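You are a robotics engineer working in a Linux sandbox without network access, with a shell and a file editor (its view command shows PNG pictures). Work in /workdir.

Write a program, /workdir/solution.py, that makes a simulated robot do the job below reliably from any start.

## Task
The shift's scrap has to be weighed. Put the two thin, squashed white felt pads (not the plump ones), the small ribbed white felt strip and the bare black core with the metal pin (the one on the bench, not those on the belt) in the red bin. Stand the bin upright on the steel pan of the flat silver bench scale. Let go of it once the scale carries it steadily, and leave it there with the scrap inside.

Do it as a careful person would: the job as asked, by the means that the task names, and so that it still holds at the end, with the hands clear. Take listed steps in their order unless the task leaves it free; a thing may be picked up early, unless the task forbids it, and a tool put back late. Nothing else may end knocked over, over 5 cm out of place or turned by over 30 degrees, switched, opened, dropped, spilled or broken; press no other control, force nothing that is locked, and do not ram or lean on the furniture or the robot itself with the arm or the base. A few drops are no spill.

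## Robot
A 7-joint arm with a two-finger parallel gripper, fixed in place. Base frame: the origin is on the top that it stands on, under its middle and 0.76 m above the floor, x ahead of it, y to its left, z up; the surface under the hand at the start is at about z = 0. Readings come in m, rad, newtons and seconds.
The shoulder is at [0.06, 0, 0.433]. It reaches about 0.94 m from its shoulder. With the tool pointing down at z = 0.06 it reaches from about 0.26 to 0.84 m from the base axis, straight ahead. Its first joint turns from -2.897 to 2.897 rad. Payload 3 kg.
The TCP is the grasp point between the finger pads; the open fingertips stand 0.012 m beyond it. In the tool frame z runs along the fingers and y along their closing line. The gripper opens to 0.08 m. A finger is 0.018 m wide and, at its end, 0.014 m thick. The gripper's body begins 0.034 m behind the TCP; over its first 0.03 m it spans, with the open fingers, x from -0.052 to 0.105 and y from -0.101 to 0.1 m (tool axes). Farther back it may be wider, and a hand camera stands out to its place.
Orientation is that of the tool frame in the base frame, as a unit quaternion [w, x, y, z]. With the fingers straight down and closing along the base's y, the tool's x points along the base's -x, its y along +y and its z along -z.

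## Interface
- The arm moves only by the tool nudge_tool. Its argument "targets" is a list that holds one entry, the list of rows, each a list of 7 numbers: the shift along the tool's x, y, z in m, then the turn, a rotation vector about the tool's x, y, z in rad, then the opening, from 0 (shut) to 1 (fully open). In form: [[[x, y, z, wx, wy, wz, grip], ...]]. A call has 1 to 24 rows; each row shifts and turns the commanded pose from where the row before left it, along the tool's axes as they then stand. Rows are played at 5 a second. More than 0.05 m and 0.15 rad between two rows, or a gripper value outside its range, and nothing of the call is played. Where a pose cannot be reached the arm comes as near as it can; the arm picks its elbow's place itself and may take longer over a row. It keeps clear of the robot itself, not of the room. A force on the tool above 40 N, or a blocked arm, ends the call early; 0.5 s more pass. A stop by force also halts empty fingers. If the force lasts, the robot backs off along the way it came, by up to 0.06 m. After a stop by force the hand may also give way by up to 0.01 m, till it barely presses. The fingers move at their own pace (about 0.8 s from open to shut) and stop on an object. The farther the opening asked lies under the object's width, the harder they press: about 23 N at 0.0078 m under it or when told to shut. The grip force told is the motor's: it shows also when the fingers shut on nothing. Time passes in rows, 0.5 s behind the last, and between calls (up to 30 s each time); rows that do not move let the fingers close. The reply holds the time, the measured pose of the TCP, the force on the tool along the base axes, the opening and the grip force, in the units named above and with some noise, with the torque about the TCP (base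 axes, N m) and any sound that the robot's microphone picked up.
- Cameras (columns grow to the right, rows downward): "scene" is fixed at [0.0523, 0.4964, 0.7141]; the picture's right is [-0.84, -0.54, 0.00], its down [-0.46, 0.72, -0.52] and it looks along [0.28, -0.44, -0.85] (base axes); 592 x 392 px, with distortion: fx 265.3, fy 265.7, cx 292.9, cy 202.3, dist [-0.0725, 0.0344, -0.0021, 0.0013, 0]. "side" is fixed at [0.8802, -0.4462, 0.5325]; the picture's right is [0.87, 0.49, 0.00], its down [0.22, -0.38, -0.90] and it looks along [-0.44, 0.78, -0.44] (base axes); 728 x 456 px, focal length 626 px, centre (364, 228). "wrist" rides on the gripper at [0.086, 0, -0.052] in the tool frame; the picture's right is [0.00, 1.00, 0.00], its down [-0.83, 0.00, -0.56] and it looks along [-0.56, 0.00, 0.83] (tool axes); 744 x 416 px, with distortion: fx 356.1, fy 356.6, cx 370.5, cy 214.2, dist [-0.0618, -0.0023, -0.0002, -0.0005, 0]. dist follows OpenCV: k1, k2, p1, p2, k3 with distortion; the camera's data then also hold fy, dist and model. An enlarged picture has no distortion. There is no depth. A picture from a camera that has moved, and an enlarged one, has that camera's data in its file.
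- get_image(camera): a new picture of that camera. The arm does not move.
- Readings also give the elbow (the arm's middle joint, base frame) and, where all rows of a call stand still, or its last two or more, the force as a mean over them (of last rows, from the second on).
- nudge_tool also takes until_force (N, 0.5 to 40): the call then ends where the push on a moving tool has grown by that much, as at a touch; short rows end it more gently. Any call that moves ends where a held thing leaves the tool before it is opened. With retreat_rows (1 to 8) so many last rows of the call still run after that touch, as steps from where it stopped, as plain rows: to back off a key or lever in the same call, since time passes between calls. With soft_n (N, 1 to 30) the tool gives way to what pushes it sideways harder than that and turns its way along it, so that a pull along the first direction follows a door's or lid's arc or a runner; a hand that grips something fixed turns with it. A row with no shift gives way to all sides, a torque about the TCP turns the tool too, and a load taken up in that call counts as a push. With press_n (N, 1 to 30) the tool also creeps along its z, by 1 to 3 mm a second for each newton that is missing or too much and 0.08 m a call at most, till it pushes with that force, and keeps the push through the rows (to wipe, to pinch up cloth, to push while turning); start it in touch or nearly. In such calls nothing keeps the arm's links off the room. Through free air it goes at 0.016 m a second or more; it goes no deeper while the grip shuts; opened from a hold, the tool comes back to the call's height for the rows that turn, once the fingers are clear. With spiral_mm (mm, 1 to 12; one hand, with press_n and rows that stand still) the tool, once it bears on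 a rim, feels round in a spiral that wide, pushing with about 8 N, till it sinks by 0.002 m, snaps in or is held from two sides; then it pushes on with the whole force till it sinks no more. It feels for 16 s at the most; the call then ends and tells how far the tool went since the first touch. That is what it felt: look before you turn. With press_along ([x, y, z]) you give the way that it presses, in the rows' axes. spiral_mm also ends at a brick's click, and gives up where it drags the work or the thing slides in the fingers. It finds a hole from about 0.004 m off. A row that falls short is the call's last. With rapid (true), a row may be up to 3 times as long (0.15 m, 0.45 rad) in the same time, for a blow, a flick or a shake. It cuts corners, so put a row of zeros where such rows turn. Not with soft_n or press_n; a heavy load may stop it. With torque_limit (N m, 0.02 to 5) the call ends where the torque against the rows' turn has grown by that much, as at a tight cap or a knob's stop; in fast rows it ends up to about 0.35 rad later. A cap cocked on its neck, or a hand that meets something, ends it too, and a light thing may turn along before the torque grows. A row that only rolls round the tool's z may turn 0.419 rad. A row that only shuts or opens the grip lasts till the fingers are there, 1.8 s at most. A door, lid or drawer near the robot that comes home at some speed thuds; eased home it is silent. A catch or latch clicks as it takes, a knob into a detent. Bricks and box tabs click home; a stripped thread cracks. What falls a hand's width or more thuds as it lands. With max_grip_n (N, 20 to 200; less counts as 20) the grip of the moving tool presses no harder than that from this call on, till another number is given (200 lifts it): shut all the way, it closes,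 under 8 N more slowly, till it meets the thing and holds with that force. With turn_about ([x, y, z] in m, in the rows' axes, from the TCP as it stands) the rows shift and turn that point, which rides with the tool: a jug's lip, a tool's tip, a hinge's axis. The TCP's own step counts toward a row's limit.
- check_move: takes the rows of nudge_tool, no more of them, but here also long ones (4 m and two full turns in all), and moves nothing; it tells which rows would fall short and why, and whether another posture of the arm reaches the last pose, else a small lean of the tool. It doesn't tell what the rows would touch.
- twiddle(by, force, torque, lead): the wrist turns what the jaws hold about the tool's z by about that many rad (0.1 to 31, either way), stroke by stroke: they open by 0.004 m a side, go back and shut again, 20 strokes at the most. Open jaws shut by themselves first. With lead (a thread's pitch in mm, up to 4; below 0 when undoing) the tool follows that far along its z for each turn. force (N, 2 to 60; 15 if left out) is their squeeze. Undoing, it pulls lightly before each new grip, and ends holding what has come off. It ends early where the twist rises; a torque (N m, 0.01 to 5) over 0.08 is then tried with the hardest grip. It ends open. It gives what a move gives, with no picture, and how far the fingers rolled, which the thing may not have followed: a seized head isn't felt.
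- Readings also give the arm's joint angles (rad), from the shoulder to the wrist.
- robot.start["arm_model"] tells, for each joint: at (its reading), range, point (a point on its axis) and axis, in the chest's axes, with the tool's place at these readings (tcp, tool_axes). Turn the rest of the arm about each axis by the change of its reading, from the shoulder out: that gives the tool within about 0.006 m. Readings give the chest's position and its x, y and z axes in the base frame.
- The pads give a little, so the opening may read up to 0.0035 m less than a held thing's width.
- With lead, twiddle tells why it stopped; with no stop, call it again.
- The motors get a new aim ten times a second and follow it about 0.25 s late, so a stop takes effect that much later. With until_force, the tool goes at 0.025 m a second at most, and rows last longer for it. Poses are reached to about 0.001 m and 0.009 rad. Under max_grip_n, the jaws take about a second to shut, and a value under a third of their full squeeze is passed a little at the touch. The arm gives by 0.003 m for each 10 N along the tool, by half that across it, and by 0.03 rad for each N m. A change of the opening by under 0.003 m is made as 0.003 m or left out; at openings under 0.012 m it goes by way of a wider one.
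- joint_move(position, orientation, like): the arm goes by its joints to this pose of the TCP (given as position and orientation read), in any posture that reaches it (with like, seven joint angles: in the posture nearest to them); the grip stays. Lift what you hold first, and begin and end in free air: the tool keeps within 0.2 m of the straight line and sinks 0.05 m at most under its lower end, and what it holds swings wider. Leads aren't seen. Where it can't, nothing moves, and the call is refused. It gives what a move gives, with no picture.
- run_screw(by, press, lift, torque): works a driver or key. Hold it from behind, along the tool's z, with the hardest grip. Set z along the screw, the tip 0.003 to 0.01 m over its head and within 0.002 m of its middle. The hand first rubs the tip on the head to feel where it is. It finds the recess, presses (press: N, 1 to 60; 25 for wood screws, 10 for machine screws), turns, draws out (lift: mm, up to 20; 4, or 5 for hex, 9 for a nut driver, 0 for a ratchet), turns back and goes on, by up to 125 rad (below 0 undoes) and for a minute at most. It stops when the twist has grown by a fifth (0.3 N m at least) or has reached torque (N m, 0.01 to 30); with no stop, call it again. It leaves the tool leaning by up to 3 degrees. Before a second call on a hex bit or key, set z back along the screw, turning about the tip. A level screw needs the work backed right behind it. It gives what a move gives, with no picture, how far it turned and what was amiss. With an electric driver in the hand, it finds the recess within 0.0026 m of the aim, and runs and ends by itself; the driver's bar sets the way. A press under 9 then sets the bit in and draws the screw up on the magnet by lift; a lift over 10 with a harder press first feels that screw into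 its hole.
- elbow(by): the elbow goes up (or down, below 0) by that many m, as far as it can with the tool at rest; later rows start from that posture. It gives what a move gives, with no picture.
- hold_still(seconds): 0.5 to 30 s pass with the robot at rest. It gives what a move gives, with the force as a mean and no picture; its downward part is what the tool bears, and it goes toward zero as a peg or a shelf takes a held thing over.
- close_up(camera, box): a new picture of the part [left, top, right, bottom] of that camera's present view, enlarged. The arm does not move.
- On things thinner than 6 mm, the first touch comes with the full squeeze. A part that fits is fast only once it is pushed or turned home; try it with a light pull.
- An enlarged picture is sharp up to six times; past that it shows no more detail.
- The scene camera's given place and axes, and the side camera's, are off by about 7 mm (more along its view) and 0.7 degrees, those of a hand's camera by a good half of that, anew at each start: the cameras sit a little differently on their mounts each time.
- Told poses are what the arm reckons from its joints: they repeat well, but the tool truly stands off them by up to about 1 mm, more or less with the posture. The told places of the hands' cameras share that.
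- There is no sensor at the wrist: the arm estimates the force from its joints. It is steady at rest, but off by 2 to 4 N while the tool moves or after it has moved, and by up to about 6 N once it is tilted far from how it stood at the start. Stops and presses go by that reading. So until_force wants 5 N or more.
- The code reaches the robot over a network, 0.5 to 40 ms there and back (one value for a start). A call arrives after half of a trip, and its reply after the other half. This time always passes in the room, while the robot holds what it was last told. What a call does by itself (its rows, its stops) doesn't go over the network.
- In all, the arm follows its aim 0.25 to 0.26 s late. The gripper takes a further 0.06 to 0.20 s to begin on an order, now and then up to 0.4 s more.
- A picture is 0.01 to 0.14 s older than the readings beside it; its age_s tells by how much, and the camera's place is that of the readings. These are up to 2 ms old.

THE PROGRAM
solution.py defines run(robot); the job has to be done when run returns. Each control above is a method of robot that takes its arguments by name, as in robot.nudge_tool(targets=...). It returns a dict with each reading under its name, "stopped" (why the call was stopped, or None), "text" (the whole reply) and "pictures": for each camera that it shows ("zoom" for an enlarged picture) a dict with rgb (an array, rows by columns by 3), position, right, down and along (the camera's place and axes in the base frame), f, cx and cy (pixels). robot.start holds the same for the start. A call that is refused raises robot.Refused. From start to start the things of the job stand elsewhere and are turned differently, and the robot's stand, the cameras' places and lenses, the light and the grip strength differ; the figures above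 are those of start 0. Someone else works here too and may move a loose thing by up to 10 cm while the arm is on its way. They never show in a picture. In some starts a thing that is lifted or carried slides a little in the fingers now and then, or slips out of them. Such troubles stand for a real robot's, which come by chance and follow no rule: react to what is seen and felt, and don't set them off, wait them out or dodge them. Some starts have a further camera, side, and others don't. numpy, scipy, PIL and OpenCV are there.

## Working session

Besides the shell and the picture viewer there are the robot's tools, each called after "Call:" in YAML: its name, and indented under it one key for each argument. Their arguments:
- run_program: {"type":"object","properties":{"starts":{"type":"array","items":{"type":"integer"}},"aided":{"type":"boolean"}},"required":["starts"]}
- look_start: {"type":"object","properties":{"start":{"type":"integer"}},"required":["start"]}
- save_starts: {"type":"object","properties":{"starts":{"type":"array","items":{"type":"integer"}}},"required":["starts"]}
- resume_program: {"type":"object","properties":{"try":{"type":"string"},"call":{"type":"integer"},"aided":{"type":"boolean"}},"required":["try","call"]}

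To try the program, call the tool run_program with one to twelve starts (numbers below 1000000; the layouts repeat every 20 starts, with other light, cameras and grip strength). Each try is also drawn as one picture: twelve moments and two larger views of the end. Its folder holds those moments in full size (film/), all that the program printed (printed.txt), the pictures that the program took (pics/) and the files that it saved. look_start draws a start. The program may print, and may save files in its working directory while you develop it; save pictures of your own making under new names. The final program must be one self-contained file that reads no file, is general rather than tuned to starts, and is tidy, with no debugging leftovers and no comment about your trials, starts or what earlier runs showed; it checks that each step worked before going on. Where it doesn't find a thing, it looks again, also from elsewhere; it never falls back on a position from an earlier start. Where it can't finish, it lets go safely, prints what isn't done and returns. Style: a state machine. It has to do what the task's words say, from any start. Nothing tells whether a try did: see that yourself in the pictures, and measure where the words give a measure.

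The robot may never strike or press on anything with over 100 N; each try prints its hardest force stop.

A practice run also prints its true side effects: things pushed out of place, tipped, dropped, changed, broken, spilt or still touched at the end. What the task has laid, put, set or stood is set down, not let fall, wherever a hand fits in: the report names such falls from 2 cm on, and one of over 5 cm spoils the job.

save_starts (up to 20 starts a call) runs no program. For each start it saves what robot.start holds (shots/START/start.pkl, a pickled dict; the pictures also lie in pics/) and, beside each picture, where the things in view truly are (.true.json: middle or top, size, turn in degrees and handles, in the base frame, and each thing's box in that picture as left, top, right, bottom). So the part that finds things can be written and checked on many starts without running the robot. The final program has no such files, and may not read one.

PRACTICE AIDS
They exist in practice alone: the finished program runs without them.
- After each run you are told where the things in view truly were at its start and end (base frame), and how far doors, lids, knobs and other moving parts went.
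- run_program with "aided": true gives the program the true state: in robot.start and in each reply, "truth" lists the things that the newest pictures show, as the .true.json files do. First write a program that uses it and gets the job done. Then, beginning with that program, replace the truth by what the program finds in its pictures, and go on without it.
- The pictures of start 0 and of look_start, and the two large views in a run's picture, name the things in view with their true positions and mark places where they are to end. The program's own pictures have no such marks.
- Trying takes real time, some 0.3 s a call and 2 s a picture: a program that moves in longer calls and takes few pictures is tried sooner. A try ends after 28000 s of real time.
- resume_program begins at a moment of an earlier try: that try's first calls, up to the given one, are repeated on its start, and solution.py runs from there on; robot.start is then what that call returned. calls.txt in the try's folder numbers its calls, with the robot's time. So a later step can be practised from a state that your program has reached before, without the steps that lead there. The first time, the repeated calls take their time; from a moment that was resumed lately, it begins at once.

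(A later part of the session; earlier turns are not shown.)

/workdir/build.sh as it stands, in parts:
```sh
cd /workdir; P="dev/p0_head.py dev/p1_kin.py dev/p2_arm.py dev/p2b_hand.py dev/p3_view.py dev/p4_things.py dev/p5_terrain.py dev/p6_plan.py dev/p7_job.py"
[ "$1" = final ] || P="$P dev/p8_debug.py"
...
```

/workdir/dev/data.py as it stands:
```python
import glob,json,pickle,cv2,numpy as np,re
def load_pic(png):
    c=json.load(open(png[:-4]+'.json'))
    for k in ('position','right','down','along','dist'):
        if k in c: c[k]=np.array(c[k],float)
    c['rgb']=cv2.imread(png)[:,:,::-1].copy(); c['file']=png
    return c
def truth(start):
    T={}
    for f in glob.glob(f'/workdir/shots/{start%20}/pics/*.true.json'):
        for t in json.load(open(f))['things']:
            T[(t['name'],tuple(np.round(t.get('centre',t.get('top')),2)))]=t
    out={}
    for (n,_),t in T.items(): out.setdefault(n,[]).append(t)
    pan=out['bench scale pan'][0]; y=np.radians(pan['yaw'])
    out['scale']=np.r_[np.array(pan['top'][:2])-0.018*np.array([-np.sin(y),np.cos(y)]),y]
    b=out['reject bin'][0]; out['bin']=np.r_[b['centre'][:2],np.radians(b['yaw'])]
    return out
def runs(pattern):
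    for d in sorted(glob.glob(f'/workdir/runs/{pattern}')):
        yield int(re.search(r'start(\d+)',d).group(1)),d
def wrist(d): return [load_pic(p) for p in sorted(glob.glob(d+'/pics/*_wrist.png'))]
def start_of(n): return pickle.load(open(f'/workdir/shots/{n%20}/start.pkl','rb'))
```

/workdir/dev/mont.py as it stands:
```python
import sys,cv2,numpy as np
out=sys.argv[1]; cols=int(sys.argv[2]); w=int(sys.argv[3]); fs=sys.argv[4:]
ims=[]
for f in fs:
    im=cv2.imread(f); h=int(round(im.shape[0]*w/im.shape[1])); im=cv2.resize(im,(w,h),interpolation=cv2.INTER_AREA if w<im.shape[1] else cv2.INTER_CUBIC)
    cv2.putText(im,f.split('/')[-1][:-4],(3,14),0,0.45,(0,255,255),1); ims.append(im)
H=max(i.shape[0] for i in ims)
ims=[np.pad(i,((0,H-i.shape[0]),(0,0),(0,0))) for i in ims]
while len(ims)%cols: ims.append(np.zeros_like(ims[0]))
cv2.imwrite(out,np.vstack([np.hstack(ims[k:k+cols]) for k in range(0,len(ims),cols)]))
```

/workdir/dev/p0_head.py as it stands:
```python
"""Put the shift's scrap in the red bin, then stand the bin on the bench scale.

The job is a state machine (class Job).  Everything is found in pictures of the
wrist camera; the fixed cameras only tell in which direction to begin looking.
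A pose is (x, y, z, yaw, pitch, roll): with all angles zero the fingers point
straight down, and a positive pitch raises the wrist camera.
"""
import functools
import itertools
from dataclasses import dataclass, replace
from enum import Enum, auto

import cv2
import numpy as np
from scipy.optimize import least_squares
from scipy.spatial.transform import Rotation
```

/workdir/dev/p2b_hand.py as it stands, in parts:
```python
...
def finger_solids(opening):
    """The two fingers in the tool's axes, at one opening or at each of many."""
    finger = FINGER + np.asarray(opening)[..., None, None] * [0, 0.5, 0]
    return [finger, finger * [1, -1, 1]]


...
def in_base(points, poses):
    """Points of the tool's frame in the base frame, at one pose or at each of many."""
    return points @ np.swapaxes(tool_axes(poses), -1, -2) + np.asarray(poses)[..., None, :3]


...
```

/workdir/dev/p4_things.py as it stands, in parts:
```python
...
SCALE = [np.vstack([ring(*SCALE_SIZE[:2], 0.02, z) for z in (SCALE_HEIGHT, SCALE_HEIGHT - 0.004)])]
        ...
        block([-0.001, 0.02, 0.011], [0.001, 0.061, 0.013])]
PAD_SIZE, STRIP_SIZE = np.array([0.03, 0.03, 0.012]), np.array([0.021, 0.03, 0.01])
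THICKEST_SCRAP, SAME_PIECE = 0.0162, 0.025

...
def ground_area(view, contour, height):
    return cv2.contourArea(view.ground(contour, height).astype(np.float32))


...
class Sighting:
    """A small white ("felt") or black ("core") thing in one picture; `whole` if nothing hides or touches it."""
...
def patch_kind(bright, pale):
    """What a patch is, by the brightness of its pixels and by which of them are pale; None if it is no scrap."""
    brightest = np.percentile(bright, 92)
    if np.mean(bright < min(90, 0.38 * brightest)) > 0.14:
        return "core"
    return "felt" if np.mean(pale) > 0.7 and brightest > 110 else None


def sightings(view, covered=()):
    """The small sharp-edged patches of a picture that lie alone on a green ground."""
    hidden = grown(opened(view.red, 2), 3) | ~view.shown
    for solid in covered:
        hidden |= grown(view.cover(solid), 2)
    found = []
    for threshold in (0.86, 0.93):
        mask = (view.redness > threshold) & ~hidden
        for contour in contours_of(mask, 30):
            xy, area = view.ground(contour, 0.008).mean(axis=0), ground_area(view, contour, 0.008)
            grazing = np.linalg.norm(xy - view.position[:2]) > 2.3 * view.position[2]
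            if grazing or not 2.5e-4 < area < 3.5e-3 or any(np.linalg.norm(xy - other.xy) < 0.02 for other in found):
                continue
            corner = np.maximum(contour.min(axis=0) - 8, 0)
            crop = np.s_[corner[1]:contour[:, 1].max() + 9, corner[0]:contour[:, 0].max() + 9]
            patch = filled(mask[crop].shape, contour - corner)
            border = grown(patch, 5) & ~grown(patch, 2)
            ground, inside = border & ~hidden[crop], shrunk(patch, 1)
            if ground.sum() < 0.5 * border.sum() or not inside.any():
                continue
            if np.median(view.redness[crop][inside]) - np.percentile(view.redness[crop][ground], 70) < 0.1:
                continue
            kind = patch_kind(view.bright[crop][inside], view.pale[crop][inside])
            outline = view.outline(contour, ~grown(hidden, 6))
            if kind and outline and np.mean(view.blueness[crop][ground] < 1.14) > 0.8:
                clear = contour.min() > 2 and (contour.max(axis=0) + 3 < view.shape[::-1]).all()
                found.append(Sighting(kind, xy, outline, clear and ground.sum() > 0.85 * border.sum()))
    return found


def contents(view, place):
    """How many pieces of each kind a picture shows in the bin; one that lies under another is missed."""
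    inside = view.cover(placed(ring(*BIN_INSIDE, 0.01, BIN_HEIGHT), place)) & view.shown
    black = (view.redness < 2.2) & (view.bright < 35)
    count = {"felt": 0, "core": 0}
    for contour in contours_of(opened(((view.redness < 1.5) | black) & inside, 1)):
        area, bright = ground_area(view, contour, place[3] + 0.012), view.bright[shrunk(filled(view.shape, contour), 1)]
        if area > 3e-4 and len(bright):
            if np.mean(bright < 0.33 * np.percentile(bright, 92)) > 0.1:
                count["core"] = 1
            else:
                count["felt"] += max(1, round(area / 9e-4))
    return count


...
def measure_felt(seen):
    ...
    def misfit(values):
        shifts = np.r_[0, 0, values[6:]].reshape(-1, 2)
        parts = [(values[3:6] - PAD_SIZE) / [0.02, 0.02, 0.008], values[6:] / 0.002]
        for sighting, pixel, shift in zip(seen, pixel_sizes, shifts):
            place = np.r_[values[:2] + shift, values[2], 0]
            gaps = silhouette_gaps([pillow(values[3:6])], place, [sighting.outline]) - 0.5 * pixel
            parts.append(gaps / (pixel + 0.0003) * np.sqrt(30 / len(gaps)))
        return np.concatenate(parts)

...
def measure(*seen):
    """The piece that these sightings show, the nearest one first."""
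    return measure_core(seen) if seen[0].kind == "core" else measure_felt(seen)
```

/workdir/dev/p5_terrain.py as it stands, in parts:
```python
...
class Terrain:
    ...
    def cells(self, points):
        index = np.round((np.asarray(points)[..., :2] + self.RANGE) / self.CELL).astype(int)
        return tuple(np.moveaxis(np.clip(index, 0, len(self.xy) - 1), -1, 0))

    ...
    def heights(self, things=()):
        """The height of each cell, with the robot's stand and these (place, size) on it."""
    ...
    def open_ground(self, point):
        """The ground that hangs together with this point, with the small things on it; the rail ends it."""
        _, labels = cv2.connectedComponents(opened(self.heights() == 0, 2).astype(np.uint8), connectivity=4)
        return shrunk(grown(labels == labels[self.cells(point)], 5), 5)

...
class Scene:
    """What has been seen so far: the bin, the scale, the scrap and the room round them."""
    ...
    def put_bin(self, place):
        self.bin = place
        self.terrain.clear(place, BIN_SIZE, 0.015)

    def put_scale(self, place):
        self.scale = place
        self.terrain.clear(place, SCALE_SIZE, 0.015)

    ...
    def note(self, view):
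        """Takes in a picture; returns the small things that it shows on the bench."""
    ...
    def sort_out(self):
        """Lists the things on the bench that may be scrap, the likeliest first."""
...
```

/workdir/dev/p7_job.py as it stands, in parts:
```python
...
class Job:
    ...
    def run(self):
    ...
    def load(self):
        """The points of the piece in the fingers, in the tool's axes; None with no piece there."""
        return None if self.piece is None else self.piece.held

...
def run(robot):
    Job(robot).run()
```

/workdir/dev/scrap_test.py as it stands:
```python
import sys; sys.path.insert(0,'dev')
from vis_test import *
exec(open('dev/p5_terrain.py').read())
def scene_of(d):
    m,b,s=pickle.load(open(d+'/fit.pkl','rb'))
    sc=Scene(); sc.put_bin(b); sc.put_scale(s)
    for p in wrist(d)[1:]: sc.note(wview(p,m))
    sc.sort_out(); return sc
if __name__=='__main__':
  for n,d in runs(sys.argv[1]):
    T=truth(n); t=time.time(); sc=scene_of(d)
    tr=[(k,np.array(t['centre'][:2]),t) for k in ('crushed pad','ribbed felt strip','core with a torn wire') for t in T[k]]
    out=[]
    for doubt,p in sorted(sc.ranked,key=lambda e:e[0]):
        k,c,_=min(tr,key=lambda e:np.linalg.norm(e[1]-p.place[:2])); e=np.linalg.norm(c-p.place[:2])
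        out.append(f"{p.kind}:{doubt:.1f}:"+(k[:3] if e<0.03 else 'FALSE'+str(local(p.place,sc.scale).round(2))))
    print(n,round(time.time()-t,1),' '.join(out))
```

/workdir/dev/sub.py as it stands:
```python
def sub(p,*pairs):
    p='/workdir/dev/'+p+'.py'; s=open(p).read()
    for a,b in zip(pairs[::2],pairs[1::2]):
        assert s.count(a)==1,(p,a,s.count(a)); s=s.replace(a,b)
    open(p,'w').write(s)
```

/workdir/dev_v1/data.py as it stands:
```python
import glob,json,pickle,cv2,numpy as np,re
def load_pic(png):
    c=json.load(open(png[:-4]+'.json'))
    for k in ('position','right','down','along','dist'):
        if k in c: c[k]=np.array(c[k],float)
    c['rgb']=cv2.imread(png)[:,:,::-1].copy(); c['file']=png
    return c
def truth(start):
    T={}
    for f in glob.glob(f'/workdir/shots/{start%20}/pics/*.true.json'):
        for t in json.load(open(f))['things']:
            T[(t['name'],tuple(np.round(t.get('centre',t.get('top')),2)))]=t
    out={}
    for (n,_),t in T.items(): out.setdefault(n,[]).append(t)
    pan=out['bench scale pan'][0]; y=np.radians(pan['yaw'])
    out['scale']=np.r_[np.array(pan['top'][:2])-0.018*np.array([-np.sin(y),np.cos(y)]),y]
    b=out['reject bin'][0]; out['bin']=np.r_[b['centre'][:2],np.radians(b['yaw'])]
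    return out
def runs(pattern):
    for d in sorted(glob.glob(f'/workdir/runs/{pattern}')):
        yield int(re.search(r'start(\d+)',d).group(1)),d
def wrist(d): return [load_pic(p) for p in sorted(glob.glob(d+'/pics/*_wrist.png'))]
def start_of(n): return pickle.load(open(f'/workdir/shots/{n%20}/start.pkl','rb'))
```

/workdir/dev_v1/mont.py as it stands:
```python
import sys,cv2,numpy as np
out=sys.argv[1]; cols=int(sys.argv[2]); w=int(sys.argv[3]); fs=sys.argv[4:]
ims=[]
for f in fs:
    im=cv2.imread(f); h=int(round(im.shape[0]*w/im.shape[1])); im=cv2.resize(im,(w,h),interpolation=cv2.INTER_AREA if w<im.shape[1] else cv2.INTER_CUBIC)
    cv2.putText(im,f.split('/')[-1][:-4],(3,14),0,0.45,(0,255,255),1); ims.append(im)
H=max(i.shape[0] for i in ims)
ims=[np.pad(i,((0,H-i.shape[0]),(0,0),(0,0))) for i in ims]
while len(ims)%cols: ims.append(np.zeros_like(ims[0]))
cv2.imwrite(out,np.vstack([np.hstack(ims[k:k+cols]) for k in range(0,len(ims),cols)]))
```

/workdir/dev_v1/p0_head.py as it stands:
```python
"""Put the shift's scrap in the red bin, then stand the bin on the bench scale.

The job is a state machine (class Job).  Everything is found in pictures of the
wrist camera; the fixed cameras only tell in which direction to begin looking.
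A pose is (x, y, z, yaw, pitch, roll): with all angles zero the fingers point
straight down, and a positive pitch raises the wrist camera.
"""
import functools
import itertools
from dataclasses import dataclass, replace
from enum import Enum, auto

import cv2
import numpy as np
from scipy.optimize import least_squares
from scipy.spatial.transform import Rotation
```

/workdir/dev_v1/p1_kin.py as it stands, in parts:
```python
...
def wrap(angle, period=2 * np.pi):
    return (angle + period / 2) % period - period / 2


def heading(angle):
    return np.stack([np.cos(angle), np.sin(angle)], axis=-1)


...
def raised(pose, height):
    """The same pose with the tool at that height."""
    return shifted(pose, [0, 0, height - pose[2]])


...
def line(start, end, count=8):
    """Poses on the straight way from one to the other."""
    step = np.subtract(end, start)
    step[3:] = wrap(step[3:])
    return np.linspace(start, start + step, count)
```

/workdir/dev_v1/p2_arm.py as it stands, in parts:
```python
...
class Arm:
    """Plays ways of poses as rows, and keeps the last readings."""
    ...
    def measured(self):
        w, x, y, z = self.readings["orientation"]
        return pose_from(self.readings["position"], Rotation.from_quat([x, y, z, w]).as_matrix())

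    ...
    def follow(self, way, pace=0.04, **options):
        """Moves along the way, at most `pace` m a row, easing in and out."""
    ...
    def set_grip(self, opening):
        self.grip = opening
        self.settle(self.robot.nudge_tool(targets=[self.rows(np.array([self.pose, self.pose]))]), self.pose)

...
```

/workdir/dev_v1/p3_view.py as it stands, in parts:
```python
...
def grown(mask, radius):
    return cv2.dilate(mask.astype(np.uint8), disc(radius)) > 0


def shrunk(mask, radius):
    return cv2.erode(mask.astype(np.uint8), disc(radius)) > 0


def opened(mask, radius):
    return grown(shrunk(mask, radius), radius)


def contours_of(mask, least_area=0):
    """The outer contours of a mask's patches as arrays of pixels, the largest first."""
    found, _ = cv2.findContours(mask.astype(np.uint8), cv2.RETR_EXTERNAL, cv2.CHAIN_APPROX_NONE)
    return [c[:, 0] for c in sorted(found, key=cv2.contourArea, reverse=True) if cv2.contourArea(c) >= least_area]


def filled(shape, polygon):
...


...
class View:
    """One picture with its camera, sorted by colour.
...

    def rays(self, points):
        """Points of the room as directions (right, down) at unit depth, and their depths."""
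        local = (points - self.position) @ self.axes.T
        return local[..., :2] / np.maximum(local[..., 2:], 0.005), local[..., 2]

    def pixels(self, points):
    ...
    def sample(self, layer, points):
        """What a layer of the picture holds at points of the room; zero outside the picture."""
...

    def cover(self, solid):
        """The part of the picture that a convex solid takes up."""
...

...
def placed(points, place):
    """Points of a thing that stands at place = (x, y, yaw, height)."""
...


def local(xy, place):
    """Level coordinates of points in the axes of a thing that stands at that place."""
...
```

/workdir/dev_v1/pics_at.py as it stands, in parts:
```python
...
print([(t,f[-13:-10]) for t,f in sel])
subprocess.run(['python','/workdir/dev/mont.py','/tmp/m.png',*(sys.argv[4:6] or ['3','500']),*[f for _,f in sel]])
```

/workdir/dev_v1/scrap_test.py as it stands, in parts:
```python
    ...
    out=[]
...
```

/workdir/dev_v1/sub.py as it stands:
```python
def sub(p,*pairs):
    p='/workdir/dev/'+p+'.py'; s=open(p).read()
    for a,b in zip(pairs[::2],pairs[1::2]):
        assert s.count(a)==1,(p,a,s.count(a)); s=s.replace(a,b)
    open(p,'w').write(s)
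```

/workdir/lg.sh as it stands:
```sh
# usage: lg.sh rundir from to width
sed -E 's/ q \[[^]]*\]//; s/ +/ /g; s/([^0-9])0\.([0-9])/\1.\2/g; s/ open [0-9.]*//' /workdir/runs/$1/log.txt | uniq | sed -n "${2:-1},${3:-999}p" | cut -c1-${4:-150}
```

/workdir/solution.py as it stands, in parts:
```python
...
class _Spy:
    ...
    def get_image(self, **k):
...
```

```bash
cd /workdir && cat > dev/shots.py <<'EOF'
import sys; sys.path.insert(0,'/workdir/dev')
from data import *
for p in ('p0_head','p1_kin','p2b_hand','p3_view','p4_things','p5_terrain','p6_plan'): exec(open(f'/workdir/dev/{p}.py').read())
np.set_printoptions(suppress=True,linewidth=200,precision=3)
def shots(d):
    d='/workdir/runs/'+d if '/' not in d else d
    out=[]; f=open(d+'/shots.pkl','rb')
    while True:
        try: out.append(pickle.load(f))
        except EOFError: break
    files=sorted(glob.glob(d+'/pics/*_wrist.png'))[-len(out):]
    mount=next((s['mount'] for s in out if s['mount'] is not None),np.zeros(6))
    for s,fn in zip(out,files): s['file']=fn; s['mount']=mount; s['k']=fn.split('/')[-1][:-10]
    return out
def view(s):
    solids=finger_solids(s['opening'])+([] if s['load'] is None else [s['load']])
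    return View(load_pic(s['file']),s['mount'],[in_base(x,s['pose']) for x in solids])
def survey_scene(S,n=8):
    V=[view(s) for s in S[:n]]; sc=Scene(); sc.put_bin(S[n]['bin']); sc.put_scale(S[n]['scale'])
    for v in V: sc.note(v)
    return sc,V
EOF
cat > /tmp/t5.py <<'EOF'
import sys; sys.path.insert(0,'dev')
from shots import *
S=shots('010_start59'); sc,V=survey_scene(S); far=np.array([0.337,-0.816])
def rep(k):
    sc.sort_out()
    print(k,'n',[(s.kind[0],bool(s.whole)) for s in sc.sighted if np.linalg.norm(s.xy-far)<0.04],'ground',sc.terrain.open_ground(sc.scale)[sc.terrain.cells(far)],
      [(round(float(dd),1),(q.size*1000).round().tolist(),round(q.misfit,2)) for dd,q in sc.ranked if np.linalg.norm(q.place[:2]-far)<0.04])
rep('survey')
for s in S[8:26:3]: sc.note(view(s)); rep(s['k'])
print(S[9]['truth'][0])
h=sc.terrain.heights(); c=sc.terrain.cells(far); cv2.imwrite('/tmp/h.png',cv2.resize((np.clip(h,0,0.15)*1700).astype(np.uint8)[c[0]-30:c[0]+30,c[1]-30:c[1]+30],(416,416),interpolation=0))
EOF
python /tmp/t5.py; python dev/mont.py /tmp/m.png 3 560 runs/010_start59/pics/00[2-7]_wrist.png; sed -n '/ 9[89]\.. s/,/ 11[0].. s/p' runs/010_start58/calls.txt | cut -c1-100
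```

```text
survey n [('f', True), ('f', True), ('f', True), ('f', True)] ground True [(1.1, [32.0, 19.0, 13.0], np.float64(0.56))]
023 n [('f', True), ('f', True), ('f', True), ('f', True), ('f', True)] ground True [(1.4, [33.0, 16.0, 15.0], np.float64(1.13))]
044 n [('f', True), ('f', True), ('f', True), ('f', True), ('f', True)] ground True [(1.4, [33.0, 16.0, 15.0], np.float64(1.13))]
069 n [('f', True), ('f', True), ('f', True), ('f', True), ('f', True)] ground True [(1.4, [33.0, 16.0, 15.0], np.float64(1.13))]
086 n [('f', True), ('f', True), ('f', True), ('f', True), ('f', True)] ground True [(1.4, [33.0, 16.0, 15.0], np.float64(1.13))]
108 n [('f', True), ('f', True), ('f', True), ('f', True), ('f', True), ('f', False)] ground True [(1.4, [33.0, 16.0, 15.0], np.float64(1.13))]
114 n [('f', True), ('f', True), ('f', True), ('f', True), ('f', True), ('f', False), ('f', True)] ground True [(1.4, [33.0, 16.0, 15.0], np.float64(1.13))]
{'name': 'crushed pad', 'centre': [0.337, -0.816, 0.006], 'size': [0.028, 0.012, 0.03], 'yaw': -100.0, 'tilt': 90, 'foot_top_z': [0.0, 0.012]}
64 98.9 s nudge_tool
65 98.9 s get_image
66 99.4 s check_move
67 100.1 s nudge_tool
68 101.2 s nudge_tool
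69 105.0 s nudge_tool
70 106.1 s nudge_tool
71 106.6 s check_move
72 107.2 s nudge_tool
73 108.9 s nudge_tool
74 110.2 s nudge_tool
```

View /tmp/m.png

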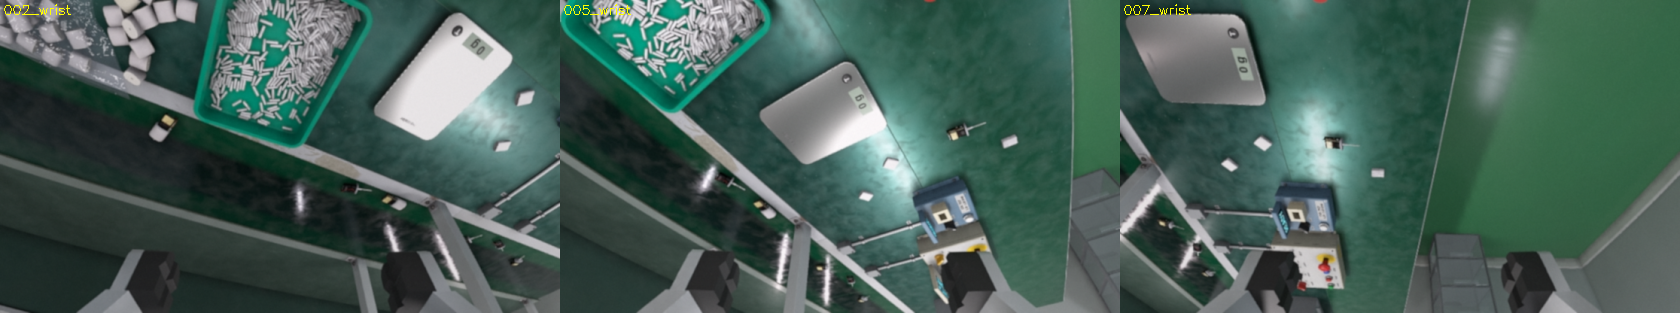

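```bash
cd /workdir && sh lg.sh 010_start59 | grep -v "confirm\|STOW" | sed -n '5,21p' | cut -c1-140; sh lg.sh 010_start59 | grep -n "CHOOSE" | head -8 | cut -c1-60;  sh lg.sh 010_start59 | sed -n '16,42p' | cut -c1-120
```

```text
 18.4 CHOOSE at [-.051 -.321 .44 -1.904 .384 0. ]
 18.4 cand (f[ .36 -.69] f[ .6 -.56] f[ .34 -.81] c[ .48 -.57]) {'felt': 3, 'core': 1}
 18.4 INSPECT at [-.051 -.321 .44 -1.904 .384 0. ]
 27.8 sight felt [ .359 -.686 3.12 ] size [30.3 18.3 16.7] mis 1.03 n3
 27.8 PICK at [ .349 -.617 .122 -1.396 -.262 0. ]
 32.0 sight felt [ .359 -.688 1.549] size [31.2 28.7 11. ] mis .29 n3
 33.3 line_up (.3130 [[ .359 -.688 .015 6.261 0. 0. ]]) 8
 39.1 stop stopped in row 1: the held thing left the tool; the commanded pose is [ .001 0. -0. ]
 41.0 closed True .0223 6.6000
 47.1 line_up (.6808 [[ .207 -.187 .035 5.882 .175 -.349]]) 8
 56.6 CHOOSE at [ .207 -.187 .155 -.401 .175 -.349]
 56.6 cand (f[ .6 -.56] c[ .48 -.57]) {'felt': 2, 'core': 1}
 56.6 INSPECT at [ .207 -.187 .155 -.401 .175 -.349]
 56.6 elbow .9840
 59.0 elbow still .9840
 63.1 sight felt [ .601 -.559 2.38 ] size [22.4 27.6 10.4] mis .40 n3
 63.1 PICK at [ .636 -.497 .122 -2.094 -.262 0. ]
5: 18.4 CHOOSE at [-.051 -.321 .44 -1.904 .384 0. ]
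17: 56.6 CHOOSE at [ .207 -.187 .155 -.401 .175 -.349]
32: 93.4 CHOOSE at [ .165 -.258 .155 -.575 .175 .349]
45: 126.4 CHOOSE at [ .199 -.272 .155 -.138 .175 .384]
51: 140.0 CHOOSE at [.382 .162 .44 .465 .175 0. ]
57: 152.2 CHOOSE at [-.177 -.44 .44 -2.066 .262 0. ]
63: 169.8 CHOOSE at [-.004 .354 .44 1.75 .175 0. ]
 47.1 line_up (.6808 [[ .207 -.187 .035 5.882 .175 -.349]]) 8
 56.6 CHOOSE at [ .207 -.187 .155 -.401 .175 -.349]
 56.6 cand (f[ .6 -.56] c[ .48 -.57]) {'felt': 2, 'core': 1}
 56.6 INSPECT at [ .207 -.187 .155 -.401 .175 -.349]
 56.6 elbow .9840
 59.0 elbow still .9840
 63.1 sight felt [ .601 -.559 2.38 ] size [22.4 27.6 10.4] mis .40 n3
 63.1 PICK at [ .636 -.497 .122 -2.094 -.262 0. ]
 63.1 elbow -.3470
 68.1 sight felt [ .601 -.557 2.368] size [22.9 29.1 9.9] mis .29 n3
 69.3 line_up (.5028 [[ .601 -.557 .016 5.51 -.175 0. ]]) 8
 76.0 stop stopped in row 1: the held thing left the tool; the commanded pose is [-0. 0. -0.]
 77.4 closed True .0198 7.0000
 77.4 STOW at [ .6 -.557 .016 -.775 -.176 -.003]
 82.5 confirm bin [-.001 .001 .001]
 84.3 line_up (.9955 [[ .165 -.258 .036 5.708 .175 .349]]) 8
 93.4 CHOOSE at [ .165 -.258 .155 -.575 .175 .349]
 93.4 cand (c[ .47 -.57]) {'felt': 1, 'core': 1}
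 93.4 INSPECT at [ .165 -.258 .155 -.575 .175 .349]
 93.4 elbow -.3440
 95.4 elbow still -.3440
 98.4 sight core [ .473 -.568 5.696] size [28. 42. 19.] mis .80 n2
 98.4 PICK at [ .412 -.521 .122 -.698 -.262 0. ]
 102.7 sight core [ .469 -.561 5.466] size [28. 42. 19.] mis .40 n3
 104.6 line_up (.2916 [[ .469 -.561 .015 10.178 0. 0. ]]) 8
 110.4 closed True .0252 19.2000
 110.4 STOW at [ .469 -.561 .015 -2.388 0. 0. ]
```

```bash
cd /workdir && cat > /tmp/t5.py <<'EOF'
import sys; sys.path.insert(0,'dev')
from shots import *
S=shots('010_start59'); sc,V=survey_scene(S); far=np.array([0.337,-0.816])
def rep(k):
    sc.sort_out()
    print(k,'n',[(s.kind[0],bool(s.whole),s.xy.round(3),round(s.distance,2)) for s in sc.sighted if np.linalg.norm(s.xy-far)<0.09],'ground',sc.terrain.open_ground(sc.scale)[sc.terrain.cells(far)],
      [(round(float(dd),1),(q.size*1000).round().tolist(),round(q.misfit,2)) for dd,q in sc.ranked if np.linalg.norm(q.place[:2]-far)<0.09])
for s in S[8:10]: sc.note(view(s)); rep(s['k'])
print(S[8]['mount'])
import subprocess; subprocess.run(['python','dev/mont.py','/tmp/m.png','2','744',S[8]['file'],S[9]['file']])
EOF
python /tmp/t5.py
```

```text
023 n [('f', True, array([ 0.338, -0.813]), np.float64(0.8)), ('f', True, array([ 0.339, -0.812]), np.float64(0.73)), ('f', True, array([ 0.338, -0.814]), np.float64(0.78)), ('f', True, array([ 0.339, -0.814]), np.float64(0.84)), ('f', True, array([ 0.338, -0.814]), np.float64(0.33))] ground True [(1.6, [33.0, 16.0, 15.0], np.float64(1.13))]
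027 n [('f', True, array([ 0.338, -0.813]), np.float64(0.8)), ('f', True, array([ 0.339, -0.812]), np.float64(0.73)), ('f', True, array([ 0.338, -0.814]), np.float64(0.78)), ('f', True, array([ 0.339, -0.814]), np.float64(0.84)), ('f', True, array([ 0.338, -0.814]), np.float64(0.33)), ('f', True, array([ 0.337, -0.796]), np.float64(0.19))] ground True [(6.0, [25.0, 0.0, 68.0], np.float64(5.71))]
[-0.002 -0.003  0.001  0.004 -0.007  0.009]
```

View /tmp/m.png

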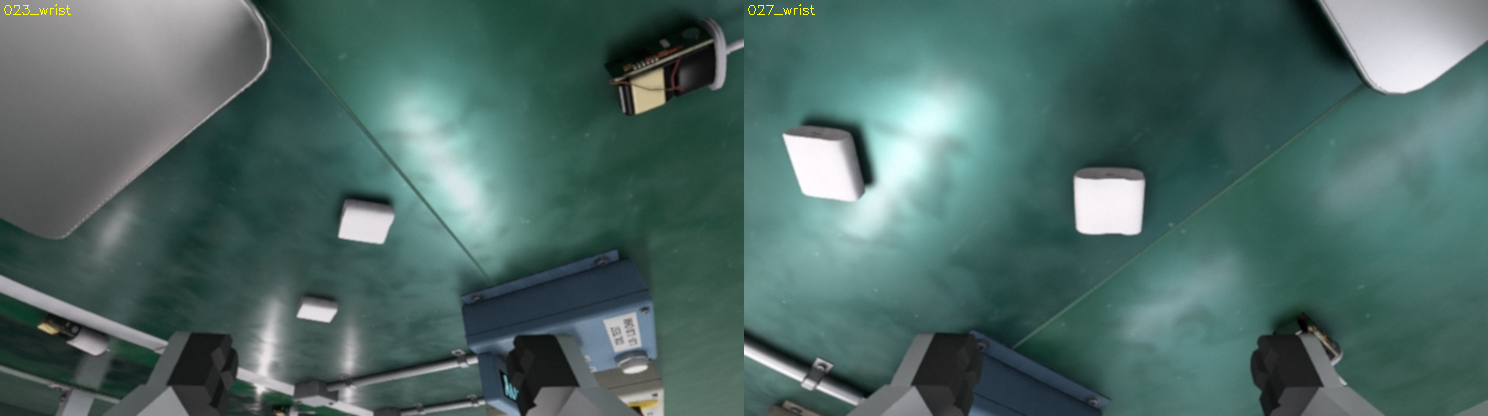

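```bash
cd /workdir && cat > /tmp/e4.py <<'EOF'
import sys,re; sys.path.insert(0,'/workdir/dev')
from sub import sub
s=open('/workdir/dev/p4_things.py').read()
a=s.index('def sightings('); b=s.index('def contents(')
s=s[:a]+'''def sighting_of(view, contour, hidden):
    """The sighting that a patch makes if it is small, sharp-edged and alone on a green ground; else None."""
    xy, area = view.ground(contour, 0.008).mean(axis=0), ground_area(view, contour, 0.008)
    grazing = np.linalg.norm(xy - view.position[:2]) > 2.3 * view.position[2]
    if grazing or not 2.5e-4 < area < 3.5e-3:
        return None
    corner = np.maximum(contour.min(axis=0) - 8, 0)
    crop = np.s_[corner[1]:contour[:, 1].max() + 9, corner[0]:contour[:, 0].max() + 9]
    patch = filled(hidden[crop].shape, contour - corner)
    border = grown(patch, 5) & ~grown(patch, 2)
    ground, inside = border & ~hidden[crop], shrunk(patch, 1)
    if ground.sum() < 0.5 * border.sum() or not inside.any() or np.mean(view.blueness[crop][ground] < 1.14) < 0.8:
        return None
    sharp = view.edges[contour[:, 1], contour[:, 0]]
    kind = patch_kind(view.bright[crop][inside], view.pale[crop][inside])
    outline = view.outline(contour[sharp], ~grown(hidden, 6))
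    if sharp.mean() < 0.85 or not kind or not outline:
        return None
    framed = contour.min() > 2 and (contour.max(axis=0) + 3 < view.shape[::-1]).all()
    return Sighting(kind, xy, outline, framed and ground.sum() > 0.85 * border.sum())


def sightings(view, covered=()):
    """The small things that a picture shows on the bench; the higher thresholds part them from glare."""
    hidden = grown(opened(view.red, 2), 3) | ~view.shown
    for solid in covered:
        hidden |= grown(view.cover(solid), 2)
    found = []
    for threshold in (0.82, 0.88, 0.93, 0.97):
        for contour in contours_of((view.redness > threshold) & ~hidden, 30):
            sighting = sighting_of(view, contour, hidden)
            if sighting and all(np.linalg.norm(sighting.xy - other.xy) > 0.02 for other in found):
                found.append(sighting)
    return found


'''+s[b:]
open('/workdir/dev/p4_things.py','w').write(s)
sub('p3_view',
"""    def rays(self, points):
""",'''    @functools.cached_property
    def edges(self):
        """Where the colour changes as fast as at a thing's edge; round a glare it changes slowly."""
        logs = np.log(self.colour + 20)
        return cv2.morphologyEx(logs, cv2.MORPH_GRADIENT, np.ones((3, 3))).max(axis=2) > EDGE

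    def rays(self, points):
''')
EOF
python /tmp/e4.py; cat > dev/sight_eval.py <<'EOF'
import sys; sys.path.insert(0,'dev')
import shots as sh
from shots import *
sh.EDGE=float(sys.argv[2]) if len(sys.argv)>2 else 0.15
NAMES={'crushed pad':'felt','ribbed felt strip':'felt','core with a torn wire':'core'}
miss=[];false=[];bad=[];n=0;errs={'felt':[],'core':[]}
def crop(s,v,c,r=0.06):
    px=v.pixels(np.r_[c[:2],0.008][None])[0]; r=max(8,int(r*356/np.linalg.norm(v.position-np.r_[c[:2],0])))
    a=np.pad(load_pic(s['file'])['rgb'],((r,r),(r,r),(0,0))); x,y=np.clip(px,0,[743,415]).astype(int)
    return cv2.resize(a[y:y+2*r,x:x+2*r],(110,110))
for _,d in runs(sys.argv[1]):
    S=shots(d)
    for s in S:
        if s['holding_bin'] or s['load'] is not None or not s['truth']: continue
        v=view(s); scale=s['scale'] if s['scale'] is not None else S[9]['scale']; F=sightings(v,[placed(SCALE[0],scale)]); used=set()
        for t in s['truth']:
            if t['name'] not in NAMES or t['centre'][2]>0.02: continue
            c=np.array(t['centre']); px=v.pixels(c[None])[0]
            if np.linalg.norm(c[:2]-(s['bin'] if s['bin'] is not None else S[9]['bin'])[:2])<0.1: continue
            hit=[f for f in F if np.linalg.norm(f.xy-c[:2])<0.04]; used|={id(f) for f in hit}
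            ring_=c+0.03*np.c_[heading(np.arange(8)*0.785),np.zeros(8)]
            if not v.sample(v.shown&~v.red,ring_).all() or np.linalg.norm(c[:2]-v.position[:2])>2.2*v.position[2]: continue
            n+=1
            if not hit: miss.append(crop(s,v,c))
            elif hit[0].kind!=NAMES[t['name']] or len(hit)>1 or (hit[0].kind=='felt' and np.linalg.norm(hit[0].xy-c[:2])>0.008): bad.append(crop(s,v,c))
        false+=[crop(s,v,f.xy) for f in F if id(f) not in used and abs(local(f.xy,scale)[0])<0.42 and -0.45<local(f.xy,scale)[1]<0.17]
print(n,'miss',len(miss),'bad',len(bad),'false',len(false))
rows=[]
for L in (miss,bad,false):
    L=L[:32]; L+= [np.zeros((110,110,3),np.uint8)]*(-len(L)%16)
    rows+=[np.hstack(L[i:i+16]) for i in range(0,len(L),16)]+[np.full((6,1760,3),255,np.uint8)]
cv2.imwrite('/tmp/m.png',np.vstack(rows)[:,:,::-1])
EOF
for e in 0.08 0.16 0.12; do python dev/sight_eval.py '010_*' $e; done
```

```text
122 miss 2 bad 7 false 63
122 miss 7 bad 6 false 37
122 miss 4 bad 6 false 53
```

View /tmp/m.png

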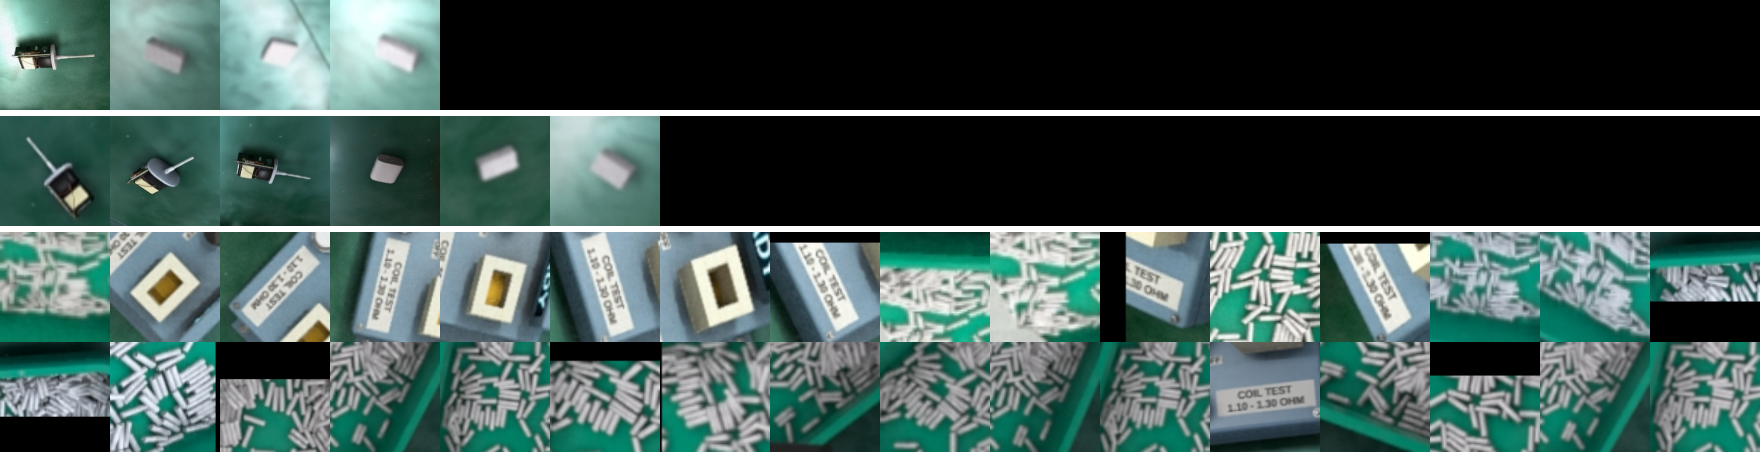

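```bash
cd /workdir && cat > /tmp/t6.py <<'EOF'
import sys; sys.path.insert(0,'dev')
import shots as sh
from shots import *
sh.EDGE=0.1
NAMES={'crushed pad':'felt','ribbed felt strip':'felt','core with a torn wire':'core'}
last=[None]; old=sh.patch_kind
def pk(b,p): last[0]=b; return 'felt'
sh.patch_kind=pk
oldso=sh.sighting_of
def so(*a):
    r=oldso(*a)
    if r: r.b=last[0]
    return r
sh.sighting_of=so
R={'felt':[],'core':[]}
def feat(b):
    p=np.percentile(b,92); return [np.mean(b<k*p) for k in (0.25,0.32,0.4,0.5)]+[p,np.percentile(b,15)]
for _,d in runs('010_*'):
    S=shots(d)
    for s in S:
        if s['holding_bin'] or s['load'] is not None or not s['truth']: continue
        F=sightings(view(s))
        for t in s['truth']:
            if t['name'] in NAMES:
                hit=[f for f in F if np.linalg.norm(f.xy-t['centre'][:2])<0.03]
                if hit: R[NAMES[t['name']]].append(feat(hit[0].b))
from vis_test import wview
for n,d in runs('00[45]_*'):
    T=truth(n); m=pickle.load(open(d+'/fit.pkl','rb'))[0]
    for p in wrist(d)[1:]:
        F=sightings(View(p,m,[]))
        for name in NAMES:
            for t in T[name]:
                hit=[f for f in F if np.linalg.norm(f.xy-t['centre'][:2])<0.03]
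                if hit: R[NAMES[name]].append(feat(hit[0].b))
for k,v in R.items(): print(k,len(v)); print(np.percentile(v,[0,2,10,50,90,98,100],axis=0).T.round(2))
EOF
python /tmp/t6.py
```

```text
felt 213
[[  0.     0.     0.     0.     0.     0.     0.05]
 [  0.     0.     0.     0.     0.     0.03   0.17]
 [  0.     0.     0.     0.     0.06   0.11   0.23]
 [  0.     0.     0.     0.02   0.16   0.24   0.51]
 [161.34 173.89 193.94 239.1  258.82 258.93 258.98]
 [ 52.3   91.34 106.82 160.37 210.42 234.22 247.25]]
core 100
[[  0.     0.06   0.12   0.24   0.32   0.39   0.42]
 [  0.06   0.11   0.23   0.32   0.41   0.49   0.5 ]
 [  0.12   0.2    0.34   0.43   0.53   0.55   0.56]
 [  0.24   0.31   0.44   0.53   0.61   0.63   0.64]
 [165.21 166.87 173.53 219.18 254.03 257.35 258.53]
 [ 19.06  21.36  28.    40.26  58.19  70.48  95.65]]
```

```bash
cd /workdir && cat > /tmp/e5.py <<'EOF'
import sys,re; sys.path.insert(0,'/workdir/dev')
from sub import sub
sub('p3_view',".max(axis=2) > EDGE",".max(axis=2) > 0.1")
sub('p4_things',
"np.mean(bright < min(90, 0.38 * brightest)) > 0.14","np.mean(bright < 0.28 * brightest) > 0.07",
"""    if ground.sum() < 0.5 * border.sum() or not inside.any() or np.mean(view.blueness[crop][ground] < 1.14) < 0.8:
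        return None
""","""    if ground.sum() < 0.5 * border.sum() or not inside.any():
        return None
    if np.mean(view.blueness[crop][ground] > 1.14) > 0.2 or view.teal[crop][ground].mean() > 0.1:
        return None
""",
"""    found = []
    for threshold in (0.82, 0.88, 0.93, 0.97):
        for contour in contours_of((view.redness > threshold) & ~hidden, 30):
            sighting = sighting_of(view, contour, hidden)
            if sighting and all(np.linalg.norm(sighting.xy - other.xy) > 0.02 for other in found):
                found.append(sighting)
""","""    found, taken = [], np.zeros(view.shape, bool)
    for threshold in (0.82, 0.88, 0.93, 0.97):
        for contour in contours_of((view.redness > threshold) & ~hidden & ~taken, 30):
            sighting = sighting_of(view, contour, hidden)
            if sighting:
                found.append(sighting)
                taken |= filled(view.shape, contour)
""",
"PAD_SIZE, STRIP_SIZE = np.array([0.03, 0.03, 0.012]), np.array([0.021, 0.03, 0.01])\nTHICKEST_SCRAP, SAME_PIECE = 0.0162, 0.025",
"PAD_SIZE, STRIP_SIZE = np.array([0.028, 0.03, 0.012]), np.array([0.021, 0.03, 0.01])\nTHICKEST_SCRAP, SAME_PIECE = 0.0155, 0.025",
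"""        parts = [(values[3:6] - PAD_SIZE) / [0.02, 0.02, 0.008], values[6:] / 0.002]
""","""        usual = min((PAD_SIZE, STRIP_SIZE), key=lambda size: abs(size[0] - values[3]))
        parts = [(values[3:6] - usual) / [0.003, 0.003, 0.004], values[6:] / 0.002]
""")
EOF
python /tmp/e5.py; sed -i '/sh.EDGE/d' dev/sight_eval.py; python dev/sight_eval.py '010_*'; python dev/scrap_test.py '00[45]_*'; cat > dev/felt_eval.py <<'EOF'
import sys; sys.path.insert(0,'dev')
from shots import *
for _,d in runs(sys.argv[1]):
    S=shots(d); hist=[]
    for s in S:
        if s['holding_bin'] or s['load'] is not None or not s['truth']: continue
        F=sightings(view(s))
        for t in s['truth']:
            if t['name'] in ('crushed pad','ribbed felt strip') and t['centre'][2]<0.02:
                c=np.array(t['centre'][:2])
                for f in F:
                    if np.linalg.norm(f.xy-c)<0.02 and f.kind=='felt' and f.whole:
                        before=sorted([h for h in hist if np.linalg.norm(h.xy-f.xy)<0.01],key=lambda h:h.distance)[:2]; hist.append(f)
                        if f.distance<0.26:
                            p=measure(f,*before)
                            print(d[-7:],s['k'],t['name'][:3],((p.place[:2]-c)*1000).round(1),round(np.degrees(wrap(p.place[2]-np.radians(t['yaw']),np.pi))),(p.size*1000).round(1),round(p.misfit,2),round(f.distance,2),[round(b.distance,2) for b in before])
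EOF
python dev/felt_eval.py '010_*'
```

```text
122 miss 4 bad 3 false 49
21 2.6 felt:0.8:rib felt:1.0:cru felt:1.0:cru core:1.3:cor felt:21.2:FALSE[-0.39  0.04] felt:35.4:FALSE[-0.07 -0.45] felt:39.4:FALSE[ 0.04 -0.49]
26 2.4 felt:0.8:cru felt:0.9:cru felt:0.9:rib core:1.0:cor felt:40.9:FALSE[-0.14 -0.46]
27 2.1 felt:0.8:cru felt:0.9:rib core:1.0:cor felt:1.2:cru
32 2.6 felt:1.0:rib felt:1.1:cru felt:1.2:cru core:1.3:cor felt:41.2:FALSE[-0.07 -0.47]
38 2.2 felt:0.9:rib felt:1.0:cru felt:1.0:cru core:1.4:cor
39 2.4 felt:0.9:rib felt:1.1:cru felt:1.1:cru core:1.2:cor felt:55.2:FALSE[ 0.22 -0.46]
22 2.8 felt:0.7:cru felt:1.0:rib felt:1.0:cru core:1.3:cor felt:3.3:FALSE[-0.51 -0.18] felt:8.0:FALSE[-0.47  0.02] felt:8.7:FALSE[ 0.13 -1.15] felt:10.1:FALSE[-0.43 -0.18] felt:22.0:FALSE[ 0.11 -0.46]
28 3.1 felt:0.9:rib felt:1.1:cru felt:1.2:cru core:1.8:cor
31 2.9 felt:0.8:cru felt:0.8:rib core:1.2:cor felt:1.3:cru felt:15.3:FALSE[-0.07 -0.47] felt:41.7:FALSE[ 0.09 -0.45]
33 2.4 felt:0.7:rib felt:0.9:cru felt:1.1:cru core:1.2:cor felt:48.9:FALSE[ 0.21 -1.25]
start46 051 rib [ 0.2 -1. ] 0 [21.5 28.9 12.1] 0.34 0.22 [np.float64(0.53), np.float64(0.53)]
start46 056 rib [-0.3  0.2] 0 [21.5 28.7 11.5] 0.29 0.17 [np.float64(0.22), np.float64(0.53)]
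start46 080 cru [1.  0.6] 0 [31.  27.2 13.2] 0.25 0.23 [np.float64(0.52), np.float64(0.52)]
start46 085 cru [1.1 0.3] -1 [31.3 28.6 12.2] 0.2 0.17 [np.float64(0.23), np.float64(0.52)]
start46 109 cru [0.1 0.8] -1 [28.5 29.8 12.4] 0.09 0.23 [np.float64(0.26), np.float64(0.3)]
start46 114 cru [0.2 0.2] 0 [28.5 29.8 12.3] 0.09 0.17 [np.float64(0.23), np.float64(0.26)]
start47 024 rib [-0.7 -2.1] 0 [20.6 27.4 12.2] 0.49 0.23 [np.float64(0.53), np.float64(0.54)]
start47 028 rib [ 1.  -1.4] 0 [21.1 28.4 11.5] 0.31 0.18 [np.float64(0.23), np.float64(0.53)]
start47 053 cru [2.9 2.3] 1 [31.2 29.1  7.1] 0.74 0.23 [np.float64(0.39), np.float64(0.55)]
start47 057 cru [2.6 1.3] 0 [33.6 29.7  5.4] 1.11 0.18 [np.float64(0.23), np.float64(0.39)]
start47 081 cru [ 0.1 -0.6] 0 [26.2 29.  12.4] 0.31 0.23 [np.float64(0.26), np.float64(0.33)]
start47 085 cru [1.1 0.7] 0 [27.4 29.3 11.2] 0.17 0.18 [np.float64(0.23), np.float64(0.26)]
start58 023 cru [-1.9 -2.2] -90 [31.  22.6 14.3] 0.67 0.22 [np.float64(0.66), np.float64(0.69)]
start58 027 cru [-1.9 -1.5] -1 [30.1 28.8 13.7] 0.26 0.17 [np.float64(0.22), np.float64(0.66)]
start58 051 cru [-1.4 -3.7] 0 [27.3 30.1 13.3] 0.21 0.22 [np.float64(0.26), np.float64(0.33)]
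start58 057 cru [-1.4 -2.3] 0 [28.4 30.1 12.4] 0.08 0.18 [np.float64(0.22), np.float64(0.26)]
start58 076 rib [-2.  -1.3] 0 [21.3 29.5 12.7] 0.4 0.22 [np.float64(0.67), np.float64(0.72)]
start58 080 rib [-1.1 -1.1] 0 [21.8 29.2 11.6] 0.29 0.17 [np.float64(0.22), np.float64(0.67)]
start58 103 cru [-0.9 -0.9] 0 [28.6 29.5 12.6] 0.14 0.23 [np.float64(0.38), np.float64(0.5)]
start58 108 cru [-2.1 -0.6] 0 [28.5 29.9 12.4] 0.09 0.17 [np.float64(0.23), np.float64(0.38)]
start58 131 rib [-1.5 -2. ] 0 [21.5 30.  12.8] 0.41 0.22 [np.float64(0.37)]
start58 136 rib [-0.3 -1.8] 1 [22.  29.5 12. ] 0.32 0.17 [np.float64(0.22), np.float64(0.22)]
start59 023 cru [-0.3  0.4] -1 [29.8 28.5 13. ] 0.16 0.22 [np.float64(0.68), np.float64(0.74)]
start59 027 cru [-0.2  1.6] -1 [26.5 28.8 12.9] 0.31 0.2 [np.float64(0.33), np.float64(0.73)]
start59 027 cru [-0.5  0.7] 0 [31.6 29.  11.6] 0.27 0.17 [np.float64(0.22), np.float64(0.68)]
start59 052 rib [-0.5 -0.2] 2 [22.8 29.   9.9] 0.29 0.22 [np.float64(0.67), np.float64(0.71)]
start59 057 rib [-0.3  1.7] 1 [23.1 29.5  9.9] 0.31 0.17 [np.float64(0.22), np.float64(0.67)]
```

```bash
cd /workdir && cat dev/p0_head.py dev/p1_kin.py dev/p2_arm.py > solution.py && cat >> solution.py <<'EOF'

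def run(robot):
    arm = Arm(robot); arm.grip = arm.opening
    base = arm.pose.copy(); k = 0
    def rep(tag):
        r = arm.readings
        print(tag, f"z {arm.measured[2]*1000:.1f} cmd {arm.grip*1000:.1f} open {arm.opening*1000:.1f} sq {arm.squeeze:.1f} F {r['ft_force']}", (r['stopped'] or '')[:45])
    rep('start')
    arm.set_grip(0.0146); rep('same')
    arm.follow(line(arm.pose, raised(arm.pose, 0.04))); rep('lift')
    robot.get_image(camera='wrist')
    arm.follow(line(arm.pose, base), until_force=8); rep('down')
    for z in (0.015, 0.0135):
        arm.set_grip(0.04); arm.follow(line(arm.pose, raised(base, z)), until_force=8); rep('at')
        for o in (0.023, 0.02, 0.017, 0.014, 0.011):
            arm.set_grip(o); rep('  ')
        robot.get_image(camera='wrist')
    arm.set_grip(0.04)
    arm.follow(line(arm.pose, raised(base, 0.008)), pace=0.002, until_force=6); rep('touch')
EOF
```

```text
(no output)
```

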